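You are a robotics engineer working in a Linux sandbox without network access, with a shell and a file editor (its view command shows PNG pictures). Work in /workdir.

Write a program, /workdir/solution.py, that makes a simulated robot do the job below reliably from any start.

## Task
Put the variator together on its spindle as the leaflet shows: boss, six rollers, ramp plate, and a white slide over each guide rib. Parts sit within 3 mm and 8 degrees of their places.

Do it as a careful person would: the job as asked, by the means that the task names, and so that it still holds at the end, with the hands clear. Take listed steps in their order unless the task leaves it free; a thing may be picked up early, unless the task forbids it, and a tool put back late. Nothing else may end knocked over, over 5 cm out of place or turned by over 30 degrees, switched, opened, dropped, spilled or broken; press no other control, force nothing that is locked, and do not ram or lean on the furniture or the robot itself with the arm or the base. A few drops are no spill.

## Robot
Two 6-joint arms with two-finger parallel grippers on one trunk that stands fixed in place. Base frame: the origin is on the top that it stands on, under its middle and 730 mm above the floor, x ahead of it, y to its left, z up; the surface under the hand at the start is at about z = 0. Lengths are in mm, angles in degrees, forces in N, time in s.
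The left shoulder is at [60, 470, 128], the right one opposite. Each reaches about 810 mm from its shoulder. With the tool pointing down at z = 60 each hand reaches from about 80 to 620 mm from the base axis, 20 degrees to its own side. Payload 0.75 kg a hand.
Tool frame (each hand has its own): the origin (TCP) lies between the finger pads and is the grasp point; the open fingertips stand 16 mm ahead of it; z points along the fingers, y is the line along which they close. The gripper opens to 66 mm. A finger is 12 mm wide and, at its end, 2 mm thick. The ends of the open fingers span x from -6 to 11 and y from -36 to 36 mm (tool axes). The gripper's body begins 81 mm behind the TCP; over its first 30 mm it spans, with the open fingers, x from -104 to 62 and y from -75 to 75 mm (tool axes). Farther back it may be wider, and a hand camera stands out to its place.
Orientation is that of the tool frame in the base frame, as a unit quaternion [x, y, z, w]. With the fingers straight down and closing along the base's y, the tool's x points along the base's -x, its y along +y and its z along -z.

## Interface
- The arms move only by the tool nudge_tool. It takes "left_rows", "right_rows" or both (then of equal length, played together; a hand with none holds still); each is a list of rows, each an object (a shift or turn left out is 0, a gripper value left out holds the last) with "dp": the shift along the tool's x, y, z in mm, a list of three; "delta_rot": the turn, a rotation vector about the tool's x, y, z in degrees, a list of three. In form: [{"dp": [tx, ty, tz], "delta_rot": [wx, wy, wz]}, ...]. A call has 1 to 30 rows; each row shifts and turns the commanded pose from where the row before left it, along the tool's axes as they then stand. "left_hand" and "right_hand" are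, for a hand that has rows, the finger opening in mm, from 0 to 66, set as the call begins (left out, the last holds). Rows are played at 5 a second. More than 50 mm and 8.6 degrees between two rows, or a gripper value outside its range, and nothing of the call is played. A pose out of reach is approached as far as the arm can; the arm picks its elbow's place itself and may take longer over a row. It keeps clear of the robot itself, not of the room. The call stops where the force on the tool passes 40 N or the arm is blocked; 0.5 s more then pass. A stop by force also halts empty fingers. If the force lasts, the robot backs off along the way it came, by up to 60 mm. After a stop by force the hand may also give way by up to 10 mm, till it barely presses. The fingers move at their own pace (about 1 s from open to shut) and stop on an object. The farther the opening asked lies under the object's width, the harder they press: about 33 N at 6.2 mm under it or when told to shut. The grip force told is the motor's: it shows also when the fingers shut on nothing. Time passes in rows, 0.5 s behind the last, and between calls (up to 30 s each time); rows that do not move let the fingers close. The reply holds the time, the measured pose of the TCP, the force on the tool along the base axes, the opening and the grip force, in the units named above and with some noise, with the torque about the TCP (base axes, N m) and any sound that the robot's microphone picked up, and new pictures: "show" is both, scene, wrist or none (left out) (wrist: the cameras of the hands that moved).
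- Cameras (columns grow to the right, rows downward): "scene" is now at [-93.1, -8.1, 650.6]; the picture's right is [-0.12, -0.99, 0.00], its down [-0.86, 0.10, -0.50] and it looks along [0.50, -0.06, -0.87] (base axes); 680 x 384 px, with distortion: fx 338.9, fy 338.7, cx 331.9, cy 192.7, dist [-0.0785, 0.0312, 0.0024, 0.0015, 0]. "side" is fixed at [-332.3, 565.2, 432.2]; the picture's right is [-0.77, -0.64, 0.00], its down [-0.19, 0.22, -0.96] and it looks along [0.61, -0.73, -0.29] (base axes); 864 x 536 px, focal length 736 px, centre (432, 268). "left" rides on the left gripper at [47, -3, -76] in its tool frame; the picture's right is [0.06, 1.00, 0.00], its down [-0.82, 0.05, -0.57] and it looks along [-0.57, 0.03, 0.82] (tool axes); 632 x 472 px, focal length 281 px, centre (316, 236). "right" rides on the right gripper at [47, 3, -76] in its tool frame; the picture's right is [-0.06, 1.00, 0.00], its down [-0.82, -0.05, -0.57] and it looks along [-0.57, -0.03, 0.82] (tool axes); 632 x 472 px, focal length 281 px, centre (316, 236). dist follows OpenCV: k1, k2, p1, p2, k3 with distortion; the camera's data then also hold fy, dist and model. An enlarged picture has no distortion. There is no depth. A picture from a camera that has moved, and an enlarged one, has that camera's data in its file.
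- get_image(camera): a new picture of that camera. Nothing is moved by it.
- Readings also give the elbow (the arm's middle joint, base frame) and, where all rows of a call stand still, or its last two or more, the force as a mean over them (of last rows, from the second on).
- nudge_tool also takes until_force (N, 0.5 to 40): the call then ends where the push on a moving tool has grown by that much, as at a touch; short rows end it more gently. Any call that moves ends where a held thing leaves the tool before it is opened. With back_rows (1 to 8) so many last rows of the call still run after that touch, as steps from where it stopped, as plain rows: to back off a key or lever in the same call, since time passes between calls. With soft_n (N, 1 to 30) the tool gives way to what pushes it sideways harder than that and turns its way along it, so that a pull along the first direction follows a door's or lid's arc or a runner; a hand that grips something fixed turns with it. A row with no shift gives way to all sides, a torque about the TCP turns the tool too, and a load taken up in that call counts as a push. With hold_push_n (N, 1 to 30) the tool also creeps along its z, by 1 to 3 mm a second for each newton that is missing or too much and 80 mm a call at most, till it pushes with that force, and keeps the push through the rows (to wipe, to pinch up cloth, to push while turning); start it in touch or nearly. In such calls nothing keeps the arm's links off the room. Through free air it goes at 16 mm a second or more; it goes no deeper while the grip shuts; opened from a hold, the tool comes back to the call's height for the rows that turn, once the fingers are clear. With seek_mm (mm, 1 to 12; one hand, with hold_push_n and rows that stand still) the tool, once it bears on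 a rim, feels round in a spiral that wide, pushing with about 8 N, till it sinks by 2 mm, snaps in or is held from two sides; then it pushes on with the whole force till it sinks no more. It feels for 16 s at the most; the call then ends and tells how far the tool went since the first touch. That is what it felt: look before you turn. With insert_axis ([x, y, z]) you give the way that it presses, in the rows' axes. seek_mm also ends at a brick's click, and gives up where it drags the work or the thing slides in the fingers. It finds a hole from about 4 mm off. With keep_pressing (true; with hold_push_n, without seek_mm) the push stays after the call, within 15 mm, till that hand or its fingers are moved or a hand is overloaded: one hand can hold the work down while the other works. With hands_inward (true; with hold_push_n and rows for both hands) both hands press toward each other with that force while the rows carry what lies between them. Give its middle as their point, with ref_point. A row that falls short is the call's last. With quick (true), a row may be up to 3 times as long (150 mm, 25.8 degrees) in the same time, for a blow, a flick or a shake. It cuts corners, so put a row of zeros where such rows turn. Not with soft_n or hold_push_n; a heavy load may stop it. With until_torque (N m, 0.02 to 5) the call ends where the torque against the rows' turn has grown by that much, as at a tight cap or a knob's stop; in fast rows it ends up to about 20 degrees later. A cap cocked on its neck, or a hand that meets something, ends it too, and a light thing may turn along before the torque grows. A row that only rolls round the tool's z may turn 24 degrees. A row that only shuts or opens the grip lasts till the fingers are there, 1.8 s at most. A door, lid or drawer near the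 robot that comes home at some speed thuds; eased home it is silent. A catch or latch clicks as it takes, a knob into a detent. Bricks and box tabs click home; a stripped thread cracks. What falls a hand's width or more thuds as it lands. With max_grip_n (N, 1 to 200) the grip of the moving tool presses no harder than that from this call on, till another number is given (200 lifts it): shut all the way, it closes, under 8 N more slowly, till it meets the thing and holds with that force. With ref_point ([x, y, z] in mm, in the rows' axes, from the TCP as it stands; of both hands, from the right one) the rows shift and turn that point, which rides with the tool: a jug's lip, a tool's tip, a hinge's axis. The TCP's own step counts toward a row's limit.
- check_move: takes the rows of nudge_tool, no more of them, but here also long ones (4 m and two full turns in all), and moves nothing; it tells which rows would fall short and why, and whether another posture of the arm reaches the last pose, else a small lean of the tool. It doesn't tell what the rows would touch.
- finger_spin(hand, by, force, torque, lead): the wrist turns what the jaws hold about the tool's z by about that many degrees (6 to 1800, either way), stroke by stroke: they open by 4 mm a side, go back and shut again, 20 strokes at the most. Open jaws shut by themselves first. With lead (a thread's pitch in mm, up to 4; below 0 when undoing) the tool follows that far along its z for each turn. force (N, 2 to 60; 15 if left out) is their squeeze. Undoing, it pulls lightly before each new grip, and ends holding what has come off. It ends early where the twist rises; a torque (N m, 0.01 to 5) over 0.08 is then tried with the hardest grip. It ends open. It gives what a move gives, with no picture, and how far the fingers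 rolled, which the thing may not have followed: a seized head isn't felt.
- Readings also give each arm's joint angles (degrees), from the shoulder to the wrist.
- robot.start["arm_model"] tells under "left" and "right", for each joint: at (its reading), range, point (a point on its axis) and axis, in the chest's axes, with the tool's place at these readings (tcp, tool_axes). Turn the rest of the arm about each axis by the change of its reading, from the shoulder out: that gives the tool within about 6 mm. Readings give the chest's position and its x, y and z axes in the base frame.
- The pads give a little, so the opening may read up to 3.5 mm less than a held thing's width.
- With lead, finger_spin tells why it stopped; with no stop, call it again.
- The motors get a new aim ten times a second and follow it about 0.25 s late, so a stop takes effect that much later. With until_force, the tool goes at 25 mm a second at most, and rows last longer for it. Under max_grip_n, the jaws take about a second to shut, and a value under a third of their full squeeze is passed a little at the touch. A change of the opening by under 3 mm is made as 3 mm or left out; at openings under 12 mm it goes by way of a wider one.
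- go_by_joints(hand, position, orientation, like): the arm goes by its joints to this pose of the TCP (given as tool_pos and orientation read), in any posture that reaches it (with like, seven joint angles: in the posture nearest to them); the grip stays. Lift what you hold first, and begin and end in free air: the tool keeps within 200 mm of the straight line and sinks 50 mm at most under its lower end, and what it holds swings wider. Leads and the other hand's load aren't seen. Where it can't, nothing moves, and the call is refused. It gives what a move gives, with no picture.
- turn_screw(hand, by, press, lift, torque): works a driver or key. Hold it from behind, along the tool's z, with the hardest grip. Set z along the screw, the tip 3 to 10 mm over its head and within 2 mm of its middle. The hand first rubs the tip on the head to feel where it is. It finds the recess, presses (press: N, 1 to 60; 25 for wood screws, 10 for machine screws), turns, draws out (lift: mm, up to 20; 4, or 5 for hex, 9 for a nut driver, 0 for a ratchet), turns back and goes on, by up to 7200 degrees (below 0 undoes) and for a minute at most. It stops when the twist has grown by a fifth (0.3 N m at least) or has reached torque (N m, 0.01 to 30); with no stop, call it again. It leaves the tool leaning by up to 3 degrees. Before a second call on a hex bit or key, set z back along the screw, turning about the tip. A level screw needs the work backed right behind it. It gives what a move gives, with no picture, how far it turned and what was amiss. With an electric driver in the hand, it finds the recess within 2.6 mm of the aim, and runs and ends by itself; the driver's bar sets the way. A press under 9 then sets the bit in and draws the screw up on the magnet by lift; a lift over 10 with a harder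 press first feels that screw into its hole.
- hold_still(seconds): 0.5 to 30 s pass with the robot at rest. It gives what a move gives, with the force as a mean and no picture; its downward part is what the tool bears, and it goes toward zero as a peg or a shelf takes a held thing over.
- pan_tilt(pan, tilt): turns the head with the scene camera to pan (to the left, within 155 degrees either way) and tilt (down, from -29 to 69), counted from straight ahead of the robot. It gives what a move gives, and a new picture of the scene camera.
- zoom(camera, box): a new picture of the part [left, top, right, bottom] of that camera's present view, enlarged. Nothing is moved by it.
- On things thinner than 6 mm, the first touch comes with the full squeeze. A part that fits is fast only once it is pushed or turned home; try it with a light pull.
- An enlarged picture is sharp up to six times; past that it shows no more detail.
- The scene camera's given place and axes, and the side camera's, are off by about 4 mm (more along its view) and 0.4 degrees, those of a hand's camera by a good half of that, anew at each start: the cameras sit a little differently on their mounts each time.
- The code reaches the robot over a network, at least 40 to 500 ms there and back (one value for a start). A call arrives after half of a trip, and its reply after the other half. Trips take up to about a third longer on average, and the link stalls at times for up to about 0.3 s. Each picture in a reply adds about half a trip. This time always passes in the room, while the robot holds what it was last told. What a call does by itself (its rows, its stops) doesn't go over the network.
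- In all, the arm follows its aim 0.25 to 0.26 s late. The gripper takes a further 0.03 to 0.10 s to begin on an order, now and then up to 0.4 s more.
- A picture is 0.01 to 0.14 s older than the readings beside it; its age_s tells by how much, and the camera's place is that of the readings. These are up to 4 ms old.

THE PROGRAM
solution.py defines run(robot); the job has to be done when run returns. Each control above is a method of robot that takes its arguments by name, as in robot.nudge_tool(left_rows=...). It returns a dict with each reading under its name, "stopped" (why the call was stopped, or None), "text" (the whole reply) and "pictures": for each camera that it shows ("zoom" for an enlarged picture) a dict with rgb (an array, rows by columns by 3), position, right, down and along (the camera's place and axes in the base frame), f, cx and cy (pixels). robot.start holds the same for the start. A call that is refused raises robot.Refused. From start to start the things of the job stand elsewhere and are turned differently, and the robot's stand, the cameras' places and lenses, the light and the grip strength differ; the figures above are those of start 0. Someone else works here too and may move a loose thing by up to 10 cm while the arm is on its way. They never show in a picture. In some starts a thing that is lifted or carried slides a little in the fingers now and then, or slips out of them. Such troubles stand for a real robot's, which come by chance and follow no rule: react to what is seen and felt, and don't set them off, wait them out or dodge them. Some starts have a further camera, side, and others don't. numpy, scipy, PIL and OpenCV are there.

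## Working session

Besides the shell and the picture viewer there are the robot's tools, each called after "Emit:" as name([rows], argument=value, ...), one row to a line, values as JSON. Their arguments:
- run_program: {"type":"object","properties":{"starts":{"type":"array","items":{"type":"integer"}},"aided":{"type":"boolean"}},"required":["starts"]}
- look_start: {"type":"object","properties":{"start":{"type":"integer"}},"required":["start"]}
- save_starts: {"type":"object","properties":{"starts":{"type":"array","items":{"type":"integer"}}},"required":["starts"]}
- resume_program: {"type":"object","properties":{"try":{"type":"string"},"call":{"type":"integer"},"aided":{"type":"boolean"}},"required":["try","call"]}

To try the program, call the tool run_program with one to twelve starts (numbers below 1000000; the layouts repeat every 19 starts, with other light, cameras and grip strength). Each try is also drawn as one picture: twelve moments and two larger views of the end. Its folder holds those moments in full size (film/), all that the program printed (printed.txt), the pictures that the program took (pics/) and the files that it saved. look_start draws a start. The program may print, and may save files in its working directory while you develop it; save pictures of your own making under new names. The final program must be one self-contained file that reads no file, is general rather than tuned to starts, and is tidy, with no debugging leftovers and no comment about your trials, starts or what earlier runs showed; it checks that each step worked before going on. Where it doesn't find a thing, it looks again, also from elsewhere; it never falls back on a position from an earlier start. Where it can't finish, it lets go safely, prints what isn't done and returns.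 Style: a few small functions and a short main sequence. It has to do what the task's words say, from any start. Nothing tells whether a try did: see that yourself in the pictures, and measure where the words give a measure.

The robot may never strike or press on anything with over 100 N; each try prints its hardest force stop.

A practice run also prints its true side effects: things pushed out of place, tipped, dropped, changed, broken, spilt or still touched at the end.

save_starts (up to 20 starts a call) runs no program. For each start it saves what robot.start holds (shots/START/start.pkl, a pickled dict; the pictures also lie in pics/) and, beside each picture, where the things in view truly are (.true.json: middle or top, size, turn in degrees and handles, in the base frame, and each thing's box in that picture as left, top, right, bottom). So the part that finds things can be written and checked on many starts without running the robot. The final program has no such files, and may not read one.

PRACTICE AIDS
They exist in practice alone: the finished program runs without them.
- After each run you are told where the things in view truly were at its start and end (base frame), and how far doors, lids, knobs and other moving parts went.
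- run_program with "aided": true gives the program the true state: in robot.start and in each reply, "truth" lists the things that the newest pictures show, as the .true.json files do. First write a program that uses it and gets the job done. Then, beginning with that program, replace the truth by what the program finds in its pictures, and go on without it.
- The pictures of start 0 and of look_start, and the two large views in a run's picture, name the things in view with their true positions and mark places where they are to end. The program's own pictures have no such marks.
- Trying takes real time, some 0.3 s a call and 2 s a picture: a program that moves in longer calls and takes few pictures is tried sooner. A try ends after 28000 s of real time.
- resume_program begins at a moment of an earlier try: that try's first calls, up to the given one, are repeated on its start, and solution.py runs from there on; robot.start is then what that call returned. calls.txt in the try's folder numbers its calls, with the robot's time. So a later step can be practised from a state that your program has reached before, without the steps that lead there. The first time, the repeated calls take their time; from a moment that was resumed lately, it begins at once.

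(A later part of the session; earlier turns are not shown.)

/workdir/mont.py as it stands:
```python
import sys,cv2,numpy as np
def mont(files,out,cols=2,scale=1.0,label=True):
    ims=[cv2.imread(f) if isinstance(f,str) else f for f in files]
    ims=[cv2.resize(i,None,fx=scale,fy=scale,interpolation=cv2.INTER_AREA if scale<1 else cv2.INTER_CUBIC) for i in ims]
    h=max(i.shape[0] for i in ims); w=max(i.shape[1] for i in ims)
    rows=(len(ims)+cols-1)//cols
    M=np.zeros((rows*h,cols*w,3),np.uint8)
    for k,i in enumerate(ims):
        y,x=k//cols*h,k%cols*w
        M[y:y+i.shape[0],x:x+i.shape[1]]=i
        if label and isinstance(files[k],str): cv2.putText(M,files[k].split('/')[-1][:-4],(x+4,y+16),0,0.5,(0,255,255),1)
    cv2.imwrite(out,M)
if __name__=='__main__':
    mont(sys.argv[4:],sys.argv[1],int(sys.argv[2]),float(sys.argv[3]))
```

```bash
cd /workdir; cat src/f_plan.py src/g_bench.py
```

```text
# ---------------------------------------------------------------- planning

Grip = namedtuple('Grip', 'cost arm tool width')
Drop = namedtuple('Drop', 'cost target seat')
SWING_HEIGHT = 138
GRIP_GAP, RELEASE_GAP = 8, 4


def raised(T, by):
    return shift(z=by) @ T


def above(T):
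    return raised(T, SWING_HEIGHT - T[2, 3])


def behind(T):
    """Back along the fingers, to the height at which the arm swings freely."""
    return T @ shift(z=(SWING_HEIGHT - T[2, 3]) / T[2, 2])


def lean_of(T):
    return heading([-T[2, 2], -T[2, 0]])


def strain(arm, T, start, opening, obstacles):
    """How awkward it is to come from start to the pose T; infinite if it can't be done."""
    leeway = min(arm.leeway(T), arm.leeway(start))
    if leeway < 3:
        return np.inf
    hand = hand_points(opening)
    room = obstacles.clearance(np.vstack([apply(T, hand), apply(start, hand[::3])]))
    return 30 / leeway + 0.08 * abs(lean_of(T)) + 10 * np.exp(-room / 2) if room > -3 else np.inf


def grips(part, arms, obstacles):
    """All ways to take a resting part, the easiest first."""
    kind, found = part.kind, []
    point = apply(part.pose, kind.hold)
    point[2] = max(point[2], part.pose[2, 3] - kind.rests[part.rest][2, 3] + 6)
    first = yaw_between(kind, kind.rests[part.rest], part.pose)
    yaws = range(0, 360, 15) if is_round(kind, part.rest) or kind is PLATE else first + np.arange(4) * 90
    for arm, yaw, lean in itertools.product(arms, yaws, (0, 10, -10, 20, -20, 35, -35, 45, -45, 55)):
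        T = tool_pose(point, yaw, lean) @ pose(-TIP)
        width = kind.sizes[np.argmax(abs(T[:3, 1] @ part.pose[:3, :3]))]
        cost = strain(arm, T, behind(T), width + GRIP_GAP, obstacles) + 0.1 * max(lean - 20, 0)
        found += [Grip(cost, arm, T, width)] if cost < np.inf else []
    return sorted(found, key=lambda grip: grip.cost)


def best_seat(arm, kind, held, seats, obstacles):
    """The easiest of the free seats for a part that has the pose `held` in the tool's frame."""
    options = [Drop(np.inf, None, None)]
    for (number, seat), twin in itertools.product(seats.items(), kind.twins):
        T = raised(seat @ twin, kind.drop) @ inv(held)
        if T[2, 2] < -0.8:
            cost = strain(arm, T, above(T), kind.width + RELEASE_GAP, obstacles)
            options.append(Drop(cost, seat @ twin, number))
    return min(options, key=lambda drop: drop.cost)


def rest_of(kind, T):
    if kind in (BOSS, ROLLER):
        return int(np.argmin([abs(abs(T[2, 2]) - abs(rest[2, 2])) for rest in kind.rests]))
    return int(np.argmax([rest[2, :3] @ T[2, :3] for rest in kind.rests]))


def quarter_turns(rest):
    """How often a part that rests like this has to be tipped before it can be fitted."""
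    return (0, 1, 1, 1, 1, 2)[rest]


def free_spots(obstacles):
    """Bare places on the mat that both arms reach with ease."""
    spots = np.array(list(itertools.product(range(110, 290, 15), range(-190, 50, 15), (0,))), float)
    room = np.min(obstacles.beside(spots) + [norm(spots[:, :2] - T[:2, 3], axis=1) - 60
                                             for _, T in obstacles.known], axis=0)
    for _ in range(3):
        yield spots[np.argmax(room)]
        room[norm(spots - spots[np.argmax(room)], axis=1) < 50] = 0


def best_spot(part, grip, spots, obstacles):
    """Where and how to set a part down so that it is easier to take the next time."""
    held, options = inv(grip.tool) @ part.pose, [Drop(np.inf, None, None)]
    for spot, yaw, tip in itertools.product(spots, range(0, 360, 30), (0, 90, -90)):
        lean = lean_of(grip.tool) + tip
        target = tool_pose(spot, yaw, lean) @ held
        rest = rest_of(part.kind, target)
        if abs(lean) < 56 and quarter_turns(rest) <= max(quarter_turns(part.rest) - 1, 0):
            target[:3, 3] = spot + part.kind.rests[rest][:3, 3]
            T = target @ inv(held)
            options.append(Drop(strain(grip.arm, T, behind(T), grip.width + GRIP_GAP, obstacles),
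                                target, None))
    return min(options, key=lambda drop: drop.cost)


def plans(part, arms, seats, obstacles):
    """Pairs of a grip and a drop, the best first: straight to a seat, or by way of the mat."""
    kind, options = part.kind, []
    ways = grips(part, arms, obstacles)
    direct = [g for g in ways if g.arm.side == 'right' and part.rest == 0 and g.width == kind.width]
    for grip in direct[:{ROLLER: 3, BOSS: 8}.get(kind, 40)]:
        drop = best_seat(grip.arm, kind, inv(grip.tool) @ part.pose, seats, obstacles)
        options.append((grip.cost + drop.cost, grip, drop))
    if min([np.inf] + [option[0] for option in options]) > 12:
        spots = list(free_spots(obstacles))
        for grip in [g for g in ways if part.rest == 0 or abs(lean_of(g.tool)) > 30][:16]:
            drop = best_spot(part, grip, spots, obstacles)
            options.append((grip.cost + drop.cost + 8, grip, drop))
    return sorted((option for option in options if option[0] < np.inf), key=lambda option: option[0])


# ------------------------------------------------------------ the work bench

class Bench:
    """The robot, its arms and cameras, and what is known of the pulley and the fitted parts."""

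    def __init__(self, robot):
        self.robot, self.scene = robot, Camera(robot, 'scene')
        self.right, self.left = self.arms = [Arm(robot, side) for side in SIGN]
        self.head, self.head_flaw, self.pulley = None, np.eye(4), None
        self.fitted, self.decoys = {}, []

    def things(self):
        return [(PULLEY, self.pulley)] + [(kind.shape, T) for (kind, _), T in self.fitted.items()]

    def free_seats(self, kind):
        return {k: self.pulley @ seat for k, seat in enumerate(kind.seats) if (kind, k) not in self.fitted}

    def park(self):
        for arm in self.arms:
            home = tool_pose((280, -390 * SIGN[arm.side], 270), 0)
            if norm(gap(arm.tool, home)[:3]) > 60:
                arm.travel(home)

    def turn_head(self, pan, tilt):
        if self.head is None or self.head[0] != (pan, tilt):
            self.head = (pan, tilt), camera_pose(self.robot.pan_tilt(pan=pan, tilt=tilt)['pictures']['scene'])

    def look(self, point, span):
        blockers = self.things() if self.pulley is not None else []
        return self.scene.view(self.head[1] @ self.head_flaw, point, span, blockers)

    def overview(self, pan=-8, tilt=60):
        self.park()
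        self.turn_head(pan, tilt)
        return self.look(apply(self.head[1], (0, 0, 750)), 600)


def find_pulley(bench):
    """Find the pulley, and true up the scene camera by its known height and level."""
    for pan, tilt in ((-8, 60), (-30, 55), (20, 55)):
        for point in pulley_hints(bench.overview(pan, tilt)):
            view = bench.look(point, 190)
            fit = locate(view, PULLEY, [pose(point) @ turn('z', a) for a in range(0, 120, 6)], 35,
                         (40, 40, 20, 2, 2, 10))
            if fit.score > 0.58:
                middle = view.point(view.pixels(fit.pose[:3, 3]), RIM_HEIGHT)
                bench.pulley = pose(middle) @ turn('z', heading(fit.pose[:, 0]))
                bench.head_flaw = inv(view.camera) @ bench.pulley @ inv(fit.pose) @ view.camera
                return
    raise Trouble('the pulley is nowhere to be seen')


def viewpoint(point, yaw, lean, distance):
    """A tool pose whose camera sees the point past the fingers, from that distance."""
    return tool_pose(point, yaw, lean) @ shift(0.2 * distance - 47, 0, 76 - distance)


def sight_pulley(bench, arm, view):
    """Calibrate the arm on a view of the pulley; tells how far it lay from where it was expected."""
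    slack = (30, 30, 30, 10, 10, 10)
    for turns, radius in (((0,), 6), ((-1.5, 1.5), 25), ((-4, 0, 4), 45))[len(arm.sightings) < 3:]:
        guesses = [moved(bench.pulley, np.r_[0, 0, 0, v]) for v in itertools.product(turns, repeat=3)]
        fit = locate(view, PULLEY, guesses, radius, slack, keep=8)
        fit = refine(view, PULLEY, fit.pose, fit.pose, slack)
        if fit.score > 0.58:
            arm.learn(view, fit.pose, bench.pulley)
            return norm(gap(fit.pose, bench.pulley)[:3])
    return np.inf


def calibrate(bench, arm):
    """Look at the pulley from several sides until the arm knows its flaws."""
    outward = heading(bench.pulley[:3, 3] - shoulder(arm.side))
    wanted = len(arm.sightings) + 5
    for yaw, lean, distance in ((0, 20, 210), (100, 0, 180), (140, -20, 170), (-100, -20, 170),
                                (0, 45, 190), (-40, 35, 200), (40, 35, 200), (0, 35, 280),
                                (-60, 30, 250), (60, 30, 250), (0, 0, 170), (-140, 0, 170)):
        T = viewpoint(bench.pulley[:3, 3], outward + yaw, lean, distance)
        if len(arm.sightings) < wanted and arm.leeway(T) > 3:
            arm.travel(T)
            arm.grip(66)
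            sight_pulley(bench, arm, arm.look(bench.pulley[:3, 3], 175, bench.things()[1:]))
    if len(arm.sightings) < 3:
        raise Trouble(f'the {arm.side} hand camera does not find the pulley')


def loose_parts(bench, kind, overview):
    """The parts of this kind that the scene camera shows on the table, one by one."""
    for point in hints(overview, kind):
        if not any(k is kind and norm(point - p) < 4 for k, p in bench.decoys):
            score, part = recognise(bench.look(point, 170 if kind is PLATE else 80), kind, point)
            if score > 0.48 and norm((part.pose - bench.pulley)[:2, 3]) > 58:
                yield part
            else:
                bench.decoys.append((kind, point))
```

```bash
cd /workdir; cat src/h_skills.py dev.py exp_plate.py
```

```text
# ------------------------------------------------------------------ handling

def sight_part(bench, arm, part):
    """The part as the hand camera sees it from close by."""
    kind, spread = part.kind, max(part.kind.sizes)
    view = arm.look(part.pose[:3, 3], 150 if kind is PLATE else 3 * spread + 30, bench.things())
    guesses = [moved(part.pose, np.array([0, 0, z, 0, 0, yaw])) for z in (0, -5, 5) for yaw in (0, -8, 8)]
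    fit = locate(view, kind.shape, guesses, 18, (20, 20, 3, 1, 1, 15))
    if likeness(view, kind, fit) < 0.42:
        raise Trouble(f'the {kind.name} is not where it was')
    return resting(view, kind, part.rest, fit.pose)


def check_hold(arm, kind, width):
    if not width - 4 < arm.width < width + 1.5:
        raise Trouble(f'the {kind.name} is not in the fingers')


def pick(bench, part, grip):
    """Take a part and lift it; gives its pose in the tool's frame."""
    arm, T = grip.arm, grip.tool
    arm.travel(behind(T))
    for _ in range(3):
        arm.move(T @ shift(z=-45), opening=grip.width + GRIP_GAP)
        part, before = sight_part(bench, arm, part), part.pose
        turned = wrap(yaw_between(part.kind, before, part.pose), 180) * (not is_round(part.kind, part.rest))
        T, planned = moved(T, np.r_[(part.pose - before)[:3, 3], 0, 0, turned]), T
        if norm(gap(T, planned)[:3]) < 8:
            break
    if not arm.approach(T, (1.5, 1.5, 1.3), T[:3, 2]):
        raise Trouble(f'the fingers do not get down to the {part.kind.name}')
    held = inv(T) @ part.pose
    held[[0, 2], 3] = apply(inv(arm.tool), part.pose[:3, 3])[[0, 2]]
    arm.grip(0)
    check_hold(arm, part.kind, grip.width)
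    away = (part.pose - bench.pulley)[:3, 3] * (1, 1, 0)
    overhang = max(0, 62 + np.abs(np.vstack(part.kind.shape.corners)[:, :2]).max() - norm(away))
    T = pose(away / norm(away) * overhang) @ T
    arm.move(raised(T, 8), 30)
    arm.move(behind(T), 90)
    check_hold(arm, part.kind, grip.width)
    return held


def sight_held(arm, view, kind, held):
    """The held part's pose in the tool's frame, as the hand camera sees it."""
    fit = locate(view, kind.shape, [arm.tool @ held], 5, (0.7, 0.4, 1.5, 0.3, 2, 1), arm.tool[:3, :3])
    if fit.score < 0.3:
        raise Trouble(f'the {kind.name} is not seen in the fingers')
    return inv(arm.tool) @ fit.pose


def let_go(arm, width):
    arm.grip(width + RELEASE_GAP)
    arm.move(arm.tool @ shift(z=-20), 30)
    arm.move(above(arm.tool) if arm.leeway(above(arm.tool)) > 1 else behind(arm.tool), 90)


def set_down(arm, kind, held, width, target):
    """Put the held part on the mat."""
    T = target @ inv(held)
    arm.travel(behind(T))
    check_hold(arm, kind, width)
    arm.approach(raised(T, 10), (3, 3, 3))
    sink(arm, T)
    let_go(arm, width)


def sink(arm, T):
    """Go down to T, bearing lightly on what is in the way; tells whether the tool gets there."""
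    for height in np.arange(arm.tool[2, 3] - T[2, 3] - 14, 7, -14):
        if arm.step(raised(T, height))[2] > 5:
            return False
    for beyond in (0, 2, 4):
        height = arm.step(raised(T, -beyond))[2] - beyond
        if not 1.5 < height < 5.5:
            break
    return height < 3.5


def insert(bench, kind, held, drop):
    """Bring the held part over its seat, line it up by sight, and lower it in."""
    arm = bench.right
    over = raised(drop.target, kind.entry + 12)
    arm.travel(above(over @ inv(held)) if over[2, 3] < SWING_HEIGHT - 20 else raised(over @ inv(held), 15))
    check_hold(arm, kind, kind.width)
    arm.move(over @ inv(held))
    view = arm.look((arm.tool @ held)[:3, 3], 130, bench.things())
    held = sight_held(arm, view, kind, held)
    view.blockers[1] = kind.shape, arm.tool @ held
    if kind is not PLATE:
        sight_pulley(bench, arm, view)
    T = drop.target @ inv(held)
    for aside in (0, 0, 1, -1):
        arm.approach(raised(T, kind.entry + 3) @ shift(y=aside), (1, 0.6, 2.5))
        if sink(arm, raised(T, kind.drop) @ shift(y=aside)):
            break
    else:
        raise Trouble(f'the {kind.name} does not go in')
    let_go(arm, kind.width + 10 * (kind is PLATE))
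    bench.fitted[kind, drop.seat] = drop.target


def next_move(bench, kind):
    """The best way to bring one more part of this kind on."""
    overview, options = bench.overview(), []
    for part in loose_parts(bench, kind, overview):
        obstacles = Obstacles(overview, bench.things(), [(kind.shape, part.pose)])
        for cost, grip, drop in plans(part, bench.arms, bench.free_seats(kind), obstacles)[:6]:
            if grip.arm.allows(behind(grip.tool), grip.tool):
                options.append((cost, part, grip, drop))
                break
        if options and (options[-1][0] < 25 or len(kind.seats) == 1):
            break
    if not options:
        raise Trouble(f'no {kind.name} is seen that can be taken')
    return min(options, key=lambda option: option[0])[1:]


def advance(bench, kind):
    part, grip, drop = next_move(bench, kind)
    if not grip.arm.sightings:
        return calibrate(bench, grip.arm)
    held = pick(bench, part, grip)
    if drop.seat is None:
        set_down(grip.arm, kind, held, grip.width, drop.target)
    else:
        insert(bench, kind, held, drop)


# ---- development helpers (not part of the final program)
import pickle, json, time
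np.set_printoptions(precision=2, suppress=True, linewidth=170)
def draw(view, shape, T, sc=2, im=None, col=(0,255,255), crop=False):
    if im is None: im=cv2.resize(view.rgb[:,:,::-1],None,fx=sc,fy=sc,interpolation=cv2.INTER_CUBIC)
    e=view.visible(shape,T)
    if len(e)==0: return im
    uv,n=view.trace(e,T); off,w=nearest_edges(view,uv,n,1)
    for p,ww in zip(uv,w): cv2.circle(im,tuple(int(x) for x in (((p+.5)*sc-.5)*16).round()),16,col if ww>.3 else (0,0,255),-1,cv2.LINE_AA,4)
    if crop:
        a=((uv.min(0)-15)*sc).astype(int).clip(0); b=((uv.max(0)+15)*sc).astype(int); im=im[a[1]:b[1],a[0]:b[0]]
    return im
def loadpic(path):
    j=json.load(open(path[:-4]+'.json')); j={k:(np.array(v) if isinstance(v,list) else v) for k,v in j.items()}
    j['rgb']=cv2.imread(path)[:,:,::-1].copy(); return j
def loadview(path):
    p=loadpic(path); return View(p,camera_pose(p))
def slim(v): return dict(pic=dict(rgb=cv2.imencode('.png',v.rgb)[1],f=v.f,cx=v.centre[0]+.5,cy=v.centre[1]+.5),camera=v.camera,balance=v.balance)
def fat(d,blockers=()):
    p=dict(d['pic']); p['rgb']=cv2.imdecode(p['rgb'],1); return View(p,d['camera'],blockers,d['balance'])
KINDS={k.name:k for k in (BOSS,ROLLER,PLATE,SLIDE)}
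TRUE={'variator boss':'boss','roller weight':'roller','ramp plate':'ramp plate','plate slide':'slide'}
def truth(start):
    import glob
    out={}
    for f in glob.glob(f'shots/{start%19}/pics/*.true.json'):
        for t in json.load(open(f))['things']:
            if t['name'] in TRUE: out[tuple(np.round(np.array(t['centre'][:2])/4))]=(TRUE[t['name']],np.array(t['centre']),t['yaw'])
    return list(out.values())
import os
CLOCK=[0]; SHOT=[0]
def say(*a): print(f'{CLOCK[0]:6.1f}',*a)
def trace(moves=False):
    g=globals()
    def wrapf(owner,name,after):
        f=getattr(owner,name) if owner else g[name]
        def w(*a,**k):
            try: r=f(*a,**k)
            except Trouble as e:
                if not getattr(e,'told',0): say('  !!',name,e); e.told=1
                raise
            after(r,*a,**k); return r
        if owner: setattr(owner,name,w)
        else: g[name]=w
    def snap(name,view,items):
        im=None
        for sh,T in items: im=draw(view,sh,T,1,im)
        SHOT[0]+=1; cv2.imwrite(f'{SHOT[0]:03d}_{name}.jpg',im); return SHOT[0]
    def note(r,s,reply): CLOCK[0]=reply['time']; s.F=np.array(reply[s.side+'_wrist_force']); s.last=reply
    wrapf(Arm,'note',note)
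    if moves: wrapf(Arm,'move',lambda r,s,goal,speed=60,**k:say('    move',speed,goal[:3,3].round(1),'off',gap(goal,s.tool)[[0,1,2,5]],'F',s.F,'w',s.width))
    wrapf(Arm,'approach',lambda r,s,g,*a:say('   approach',r,gap(g,s.tool)[:3]@g[:3,:3]))
    wrapf(None,'sink',lambda r,s,g:say('   sink',r,gap(g,s.tool)[:3],s.F))
    def loc(r,view,shape,guesses,*a,**k):
        LAST[:]=[view,shape,r,guesses[0]]
    LAST=[]; wrapf(None,'locate',loc)
    def fitted(name):
        def f(r,*a,**k):
            view,shape,fit,guess=LAST; say(' ',name,'#',snap(name,view,[(shape,fit.pose)]),f'{fit.score:.2f}','gap',gap(guess,fit.pose),*([untwist(r)] if name=='sight_held' else [r] if name=='sight_pulley' else []))
        return f
    for n in ('sight_part','sight_held','sight_pulley'): wrapf(None,n,fitted(n))
    wrapf(None,'recognise',lambda r,view,kind,p:say('  recognise',kind.name,f'{r[0]:.2f}',r[1].pose[:3,3].round(),'rest',r[1].rest))
    wrapf(None,'next_move',lambda r,b,kind:say('PLAN',kind.name,r[0].pose[:3,3].round(),'rest',r[0].rest,r[1].arm.side,f'yaw {heading(-r[1].tool[:,0]):.0f} lean {lean_of(r[1].tool):.0f} w {r[1].width} cost {r[1].cost:.1f} -> seat {r[2].seat}',r[2].target[:3,3].round(),f'lean {lean_of(r[2].target@inv(r[0].pose)@r[1].tool):.0f} cost {r[2].cost:.1f}'))
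    wrapf(None,'calibrate',lambda r,b,arm:say('CAL',arm.side,len(arm.sightings),arm.flaws,'pulley',b.pulley[:3,3]))
import base64, io, zlib
class Proxy:
    def __init__(s,r): s.r=r; s.n=0; s.start=r.start; s.Refused=r.Refused
    def __getattr__(s,k):
        f=getattr(s.r,k)
        def w(**a): s.n+=1; return f(**a)
        return w
def checkpoint(b):
    class P(pickle.Pickler):
        def persistent_id(s,o):
            if o is b.robot: return 'robot'
            if isinstance(o,Kind): return o.name
            if isinstance(o,np.ndarray) and o.ndim==3 and o.size>1e5: return o.shape
            if isinstance(o,type) and o.__name__ in globals() and o is globals()[o.__name__] and o.__module__==Bench.__module__: return '#'+o.__name__
    with open(f'state_{b.robot.n}.pkl','wb') as f: P(f).dump(b)
def restore(robot):
    class U(pickle.Unpickler):
        def persistent_load(s,i): return np.zeros(i,np.uint8) if isinstance(i,tuple) else robot if i=='robot' else globals()[i[1:]] if i[0]=='#' else KINDS[i]
    return U(io.BytesIO(base64.b64decode(STATE))).load()
def run(robot):
    trace(); robot=Proxy(robot)
    bench=Bench(robot); find_pulley(bench); calibrate(bench,bench.right)
    for kind in (BOSS,ROLLER,PLATE):
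        for k in range(14):
            try:
                if bench.free_seats(kind): advance(bench,kind); checkpoint(bench)
            except Trouble as e:
                if 'go in' in str(e): return
                for arm in bench.arms:
                    if arm.tool[2,3]<130: arm.move(behind(arm.tool))
    bench.park(); bench.look(bench.pulley[:3,3],150); checkpoint(bench)
    print(('.'*100+'\n')*20)
```

View /workdir/start0/pics/000_scene.png

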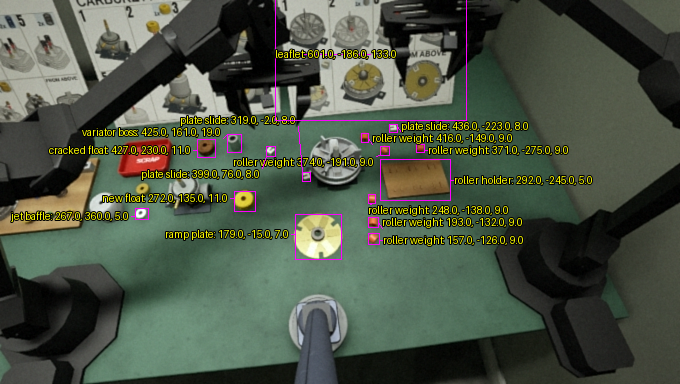

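```bash
cd /workdir; ls runs | tail -12; ls runs/026_start29 | head -80; ls runs/028_start29 runs/028_start29/pics | head -60; cat runs/026_start29/printed.txt | head -120
```

```text
018_start29
019_start29
020_start20
020_start29
021_start29
022_start29
023_start29
024_start29
025_start29
026_start29
027_start29
028_start29
001_sight_pulley.jpg
002_sight_pulley.jpg
003_sight_pulley.jpg
004_sight_pulley.jpg
005_sight_pulley.jpg
006_sight_pulley.jpg
007_sight_part.jpg
008_sight_held.jpg
009_sight_pulley.jpg
010_sight_part.jpg
011_sight_held.jpg
012_sight_pulley.jpg
013_sight_part.jpg
014_sight_held.jpg
015_sight_pulley.jpg
016_sight_part.jpg
017_sight_held.jpg
018_sight_pulley.jpg
019_sight_part.jpg
020_sight_held.jpg
021_sight_pulley.jpg
022_sight_part.jpg
023_sight_held.jpg
024_sight_pulley.jpg
025_sight_pulley.jpg
026_sight_pulley.jpg
027_sight_pulley.jpg
028_sight_pulley.jpg
029_sight_pulley.jpg
030_sight_part.jpg
031_sight_part.jpg
032_sight_held.jpg
033_sight_pulley.jpg
034_sight_part.jpg
035_sight_part.jpg
036_sight_held.jpg
calls.txt
film
film.png
pics
printed.txt
solution.py
state_125.pkl
state_148.pkl
state_177.pkl
state_196.pkl
state_223.pkl
state_246.pkl
state_282.pkl
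state_284.pkl
state_50.pkl
state_73.pkl
state_96.pkl
runs/028_start29:
calls.txt
film
film.png
pics
printed.txt
solution.py

runs/028_start29/pics:
343_zoom.json
343_zoom.png
   8.5   sight_pulley # 1 0.38 gap [10.9  -3.34  3.97  2.94  3.55  3.87] inf
  13.6   sight_pulley # 2 0.81 gap [ 6.53 -0.77 -3.05 -0.03 -0.28  1.6 ] 7.243725261138938
  16.8   sight_pulley # 3 0.79 gap [ 0.94 -2.82 -1.39  1.55  1.27  1.42] 3.2838087252789827
  22.2   sight_pulley # 4 0.79 gap [-1.32 -3.7  -0.06  1.42  1.74  1.58] 3.92805503774698
  26.0   sight_pulley # 5 0.75 gap [-0.43  0.06 -0.27  0.22  0.04  0.16] 0.5081010884651962
  30.2   sight_pulley # 6 0.75 gap [ 0.11 -0.18 -0.05  0.07 -0.08 -0.03] 0.21622788571646026
  30.2 CAL right 5 [-1.57  0.12  0.29  0.03  0.11 -0.36 -0.16 -0.28  0.2   2.18 -0.07 -0.57  0.63 -2.38 -4.83 -0.04 -0.06 -0.06] pulley [331.24 -67.99  49.5 ]
  32.6   recognise boss 0.52 [294. -42.  12.] rest 1
  32.6   recognise boss 0.54 [ 174. -126.   19.] rest 0
  32.6 PLAN boss [ 174. -126.   19.] rest 0 right yaw 75 lean 0 w 24 cost 0.7 -> seat 0 [331. -68.  39.] lean 0 cost 6.6
  37.3   sight_part # 7 0.67 gap [ 1.13  0.98 -3.4  -0.09 -0.25  8.41]
  42.2    approach True [-0.16 -0.01 -0.1 ]
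  51.0   sight_held # 8 0.50 gap [-0.21  1.11  1.79 -0.28 -0.07  0.  ] [   4.56    0.08   26.32 -109.44  142.62   -0.27]
  51.0   sight_pulley # 9 0.81 gap [ 0.16 -0.24 -0.08 -0.13 -0.05 -0.1 ] 0.2994307041244047
  56.2    approach True [-0.61  0.1   1.97]
  61.9    sink True [-0.04  0.44  0.67] [0.8 0.9 9.4]
  69.4   recognise roller 0.65 [234.  10.   9.] rest 0
  69.4 PLAN roller [234.  10.   9.] rest 0 right yaw 55 lean 0 w 14 cost 1.2 -> seat 0 [344. -46.  43.] lean 15 cost 7.7
  74.9   sight_part # 10 0.62 gap [-0.26 -0.26  1.52 -0.05 -0.07  1.39]
  79.2    approach True [ 0.23 -0.58  0.36]
  87.6   sight_held # 11 0.59 gap [ 0.35  0.06  0.61 -0.03 -0.06  0.23] [   2.58   -0.2    15.13   -0.26 -127.17  127.15]
  87.6   sight_pulley # 12 0.68 gap [ 0.18 -0.03  0.26 -0.09 -0.08  0.04] 0.3173918698525817
  93.2    approach True [-0.38 -0.54 -0.61]
  94.5    sink True [0.09 0.19 0.22] [ 1.3 -0.3  6.9]
 101.2   recognise roller 0.58 [316.  33.   9.] rest 0
 101.2 PLAN roller [316.  33.   9.] rest 0 right yaw -160 lean -10 w 14 cost 2.3 -> seat 5 [357. -68.  43.] lean -15 cost 7.7
 107.3   sight_part # 13 0.69 gap [-0.15  0.43  1.2   0.09  0.03 -1.22]
 112.0    approach True [-1.09  0.33  1.16]
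 120.9   sight_held # 14 0.54 gap [ 0.09  0.07 -0.48 -0.01  0.    0.04] [  4.42  -0.2   15.31 -89.75  -7.82  -7.89]
 120.9   sight_pulley # 15 0.78 gap [-0.26 -0.04  0.1   0.06  0.14  0.03] 0.28173943658825495
 126.6    approach True [-1.    0.58  0.25]
 127.8    sink True [-0.31  0.08  0.04] [-0.3  0.5  6.1]
 135.9   recognise roller 0.64 [175.  53.   9.] rest 0
 135.9 PLAN roller [175.  53.   9.] rest 0 right yaw -136 lean 0 w 14 cost 1.5 -> seat 1 [319. -46.  43.] lean -15 cost 7.8
 142.0   sight_part # 16 0.69 gap [-0.32 -0.01  0.85  0.28  0.27  0.46]
 151.9    approach True [-0.52 -0.38  0.03]
 163.0   sight_held # 17 0.46 gap [-0.09 -0.17  0.19  0.01 -0.02  0.  ] [  3.82  -0.14  15.75 -90.02   0.01  -0.01]
 163.0   sight_pulley # 18 0.71 gap [ 0.29 -0.1   0.1  -0.19  0.1   0.14] 0.3202459663174954
 173.6    approach True [-0.94 -0.29  1.26]
 174.8    sink True [ 0.44 -0.14 -0.17] [ 0.4 -0.9  5.9]
 182.0   recognise roller 0.67 [ 476. -160.    9.] rest 0
 182.0 PLAN roller [ 476. -160.    9.] rest 0 right yaw 166 lean -10 w 14 cost 1.9 -> seat 4 [344. -90.  43.] lean 15 cost 8.0
 187.7   sight_part # 19 0.68 gap [ 0.98  0.39  1.56  0.12 -0.03 -0.35]
 192.3    approach True [-0.64  0.91  0.66]
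 203.2   sight_held # 20 0.54 gap [-0.   -0.02 -1.41  0.02 -0.04 -0.15] [   4.25   -0.04   16.72   10.5   121.98 -121.97]
 203.2   sight_pulley # 21 0.67 gap [ 0.1   0.28  0.25 -0.11 -0.    0.01] 0.38374806071583945
 208.7    approach True [ 0.27 -0.51  0.98]
 209.9    sink True [ 0.17  0.03 -1.09] [0.6 0.8 3.4]
 217.0   recognise roller 0.65 [481. -69.   9.] rest 0
 217.0 PLAN roller [481. -69.   9.] rest 0 right yaw 161 lean -10 w 14 cost 6.3 -> seat 2 [306. -68.  43.] lean 15 cost 8.1
 222.7   sight_part # 22 0.67 gap [ 0.66  0.59  1.22  0.38 -0.13  1.85]
 233.2    approach True [0.33 1.03 0.88]
 241.9   sight_held # 23 0.48 gap [ 0.21  0.12 -0.16  0.03  0.    0.07] [   3.24    0.08   15.21   10.77  122.08 -122.09]
 241.9   sight_pulley # 24 0.66 gap [-0.31  0.08  0.31 -0.06  0.11 -0.11] 0.44634739369738063
 253.0    approach True [ 0.58 -0.24 -0.34]
 254.1    sink True [0.19 0.1  0.27] [ 0.1 -0.1  8.5]
 262.5   recognise roller 0.71 [474.  17.   9.] rest 0
 262.5 PLAN roller [474.  17.   9.] rest 0 left yaw 100 lean -20 w 14 cost 4.6 -> seat None [170.  35.   9.] lean -20 cost 2.6
 266.3   sight_pulley # 25 0.71 gap [10.13 13.03 -2.62  4.2   1.8   5.13] 16.71342193505811
 270.8   sight_pulley # 26 0.78 gap [ 1.29 -3.53  0.86  1.5   2.27  1.07] 3.8540926894045424
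 275.3   sight_pulley # 27 0.71 gap [-0.5   0.96 -0.58  1.33  1.64  1.4 ] 1.2308119930884214
 278.9   sight_pulley # 28 0.72 gap [-0.05  0.14  0.1   0.05  0.1  -0.16] 0.18169483558360716
 282.8   sight_pulley # 29 0.74 gap [ 0.24 -0.09  0.24 -0.12 -0.05  0.12] 0.35341067229358164
 282.8 CAL left 5 [-7.    3.8  -1.59  0.23 -0.13  0.84  0.12  0.01 -0.09  2.35 -2.51 -4.47  1.1  -0.28  2.36 -0.06 -0.26 -0.17] pulley [331.24 -67.99  49.5 ]
 285.1   recognise roller 0.72 [474.  17.   9.] rest 0
 285.1 PLAN roller [474.  17.   9.] rest 0 left yaw -79 lean 20 w 14 cost 5.0 -> seat None [170.  35.   9.] lean 20 cost 2.6
 290.3   sight_part # 30 0.59 gap [ 0.69  0.92  1.66 -0.12  0.94 -3.1 ]
 306.0    approach True [-1.21 -1.64  1.01]
 319.9    approach True [0.29 0.44 1.52]
 321.1    sink True [-0.1   0.46 -0.19] [ 0.8 -0.6  4.3]
 328.4   recognise roller 0.61 [171.  36.   9.] rest 0
 328.4 PLAN roller [171.  36.   9.] rest 0 right yaw -148 lean 0 w 14 cost 1.2 -> seat 3 [319. -90.  43.] lean -10 cost 8.8
 333.9   sight_part # 31 0.70 gap [-0.19  0.1   1.45 -0.07 -0.04 -1.77]
 338.3    approach True [ 0.2   0.54 -0.13]
 347.9   sight_held # 32 0.56 gap [0.24 0.23 0.71 0.01 0.03 0.23] [  2.97  -0.2   15.36 -89.99   0.18  -0.18]
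 347.9   sight_pulley # 33 0.71 gap [ 0.4  -0.06  0.16 -0.05 -0.09  0.02] 0.4321806629025016
 353.4    approach True [ 0.11 -0.47  1.18]
 354.6    sink True [-0.13 -0.48  0.07] [2.  0.8 2.3]
 361.3   recognise ramp plate 0.87 [ 435. -355.    0.] rest 0
 361.3 PLAN ramp plate [ 435. -355.    0.] rest 0 right yaw 30 lean 0 w 28 cost 1.0 -> seat 0 [331. -68.  58.] lean 0 cost 1.1
 365.9   sight_part # 34 0.76 gap [ 0.99 -0.16 -0.45 -0.05  0.12  0.18]
 370.5    approach True [-0.69 -0.79 -0.3 ]
 376.6   recognise ramp plate 0.86 [ 405. -397.    0.] rest 0
 376.6 PLAN ramp plate [ 405. -397.    0.] rest 0 right yaw 15 lean 0 w 28 cost 1.1 -> seat 0 [331. -68.  58.] lean 0 cost 1.1
 380.8   sight_part # 35 0.76 gap [ 0.75 -0.2  -0.34 -0.13  0.11  0.19]
 385.6    approach True [-0.27 -0.14  0.19]
 394.2   sight_held # 36 0.63 gap [ 0.04  0.13 -0.44 -0.04 -0.06 -0.03] [   3.59   -0.12   23.25 -128.92 -125.6     0.11]
 399.3    approach True [ 0.18 -0.4   1.52]
 402.0    sink True [-0.58 -0.27 -0.41] [0.5 1.8 6.1]
....................................................................................................
....................................................................................................
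....................................................................................................
....................................................................................................
....................................................................................................
....................................................................................................
....................................................................................................
....................................................................................................
....................................................................................................
....................................................................................................
....................................................................................................
....................................................................................................
....................................................................................................
....................................................................................................
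....................................................................................................
....................................................................................................
....................................................................................................
....................................................................................................
....................................................................................................
....................................................................................................
```

```bash
cd /workdir; ls runs/026_start29/pics | tail -8; ls runs/027_start29/pics runs/027_start29/film; cat runs/028_start29/printed.txt | head -40; cat exp.py; python3 mont.py v/m.png 2 1 runs/026_start29/pics/$(ls runs/026_start29/pics | grep png | tail -1) runs/028_start29/pics/343_zoom.png
```

```text
300_zoom.json
300_zoom.png
304_zoom.json
304_zoom.png
313_zoom.json
313_zoom.png
324_zoom.json
324_zoom.png
runs/027_start29/film:
00_0s.png
01_26s.png
02_51s.png
03_72s.png
04_96s.png
05_121s.png
06_144s.png
07_180s.png
08_225s.png
09_282s.png
10_355s.png
11_438s.png

runs/027_start29/pics:
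326_zoom.json
326_zoom.png
327_zoom.json
327_zoom.png
328_zoom.json
328_zoom.png
332_zoom.json
332_zoom.png
342_zoom.json
342_zoom.png
346_zoom.json
346_zoom.png
350_zoom.json
350_zoom.png
-0.3 0 [-1.2 -0.2 19.4] [-0.   0.4  6. ] [-0.1  0.4 -0.3] [-0.1  0.4 -0.5] 1.3
-0.3 0.4 [-0.3  0.3 19.3] [-0.5  0.4  7.2] [-0.5  0.1  0.2] [-0.8  0.2 -0.9] 1.8
-0.3 -0.4 [-0.6 -0.5 18.3] [-0.  -0.3  5.7] [ 0.3 -0.2  0.7] [-0.1  0.  -1.5] 3.5
-0.3 0.8 [-0.4  0.9 19.5] [-1.2  0.2  6.5] [-0.7  0.5 -0.1] [-1.   0.3 -1.3] 2.8
-0.3 -0.8 [-0.3 -0.4 19. ] [-0.5 -0.2  5.7] [-0.8 -0.2 -0.5] [-0.8 -0.2 -0.8] 1.5
-0.3 1.2 [ 0.1  1.6 18.5] [-1.6  0.4  6. ] [-1.3  0.3 -0.8] [-1.3  0.4 -1. ] 1.4
-0.3 -1.2 [-0.1 -1.7 18.9] [ 0.  -0.4  6.6] [-0.4 -0.3 -0.2] [-0.3 -0.3 -2.3] 3.8
-0.3 1.6 [-0.1  1.9 18.8] [-1.   0.2  6.7] [-1.   0.4 -0.6] [-1.6  0.4 -2.2] 4.8
-0.3 -1.6 [-0.5 -1.6 18.8] [ 0.2 -0.4  5.4] [ 0.  -0.4 -1.3] [-0.3 -0.3 -2.3] 2.6
-0.3 0 [-0.  -0.1 17.9] [ 0.2 -0.   5. ] [-0.7  0.3 -0.8] [-0.6  0.5 -1.9] 2.3
-0.3 0.6 [-0.5  0.6 16.2] [-0.7  0.4 10.5] [-0.7  0.1 -0.2] [-1.   0.6 -0.9] 0.8
-0.3 -0.6 [-0.1 -0.6 18.5] [-0.2 -0.2  6.4] [-0.  -0.3 -0.7] [-0.2 -0.1 -0.9] 0.6
0 0 [-0.   0.1 18.9] [-0.9  0.2  5.2] [-0.8  0.3  0.9] [-1.1  0.3  0. ] 2.3
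0.5 0 [ 0.7  0.3 18.3] [ 0.1 -0.2  5.4] [ 0.1 -0.   1.2] [-0.2  0.5 -2.1] 4.9
1 0 [ 0.6 -0.1 18.8] [0.3 0.1 7.1] [-0.3  0.4 -0.2] [-0.   0.1  0.1] -0.9
1.5 0 [ 1.2 -0.1 18. ] [ 0.1 -0.3  6.6] [ 0.2 -0.3  1.9] [ 0.3 -0.3  0.6] 0.1
-1 0 [-0.9  0.2 18.3] [-0.8 -0.1  6.3] [-1.4  0.  -0.7] [-1.4  0.  -0.8] 1.1
-1.5 0 [-0.8  0.1 17.8] [-1.5  0.4  6.2] [-1.4  0.2  1.1] [-1.8  0.4  0.2] 2.5
-2 0 [-1.8 -0.2 18.6] [-1.8 -0.1  6.3] [-2.1  0.   5.2] 13.0
-3 0 [-3.6  0.  19.4] [-3.7 -0.1  6.6] [-4.   0.1  5.3] 16.0
-0.3 0 [-0.3 -0.3 17.5] [-0.6 -0.1  8.1] [-1.3  0.6  7.1] 17.8
def run(robot):
    robot=Proxy(robot); bench=restore(robot); arm=bench.right; kind=SLIDE
    held,target=bench.x; rng=np.random.default_rng(0)
    def rel(): return untwist(inv(target)@arm.tool@held)
    for x,y in [(-.3,a) for a in (0,.4,-.4,.8,-.8,1.2,-1.2,1.6,-1.6,0,.6,-.6)]+[(a,0) for a in (0,.5,1,1.5,-1,-1.5,-2,-3,-.3)]:
        T=target@shift(x,y,0)@inv(held)
        arm.approach(raised(T,kind.entry+3),(0.7,0.4,2.5)); out=[rel()[:3]]
        for h in (6,-1,-3):
            arm.step(raised(T,h)); out.append(rel()[:3])
            if rel()[2]>h+5: break
        print(x,y,*[o.round(1) for o in out],robot.hold_still(seconds=.5)['right_wrist_force'][2])
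```

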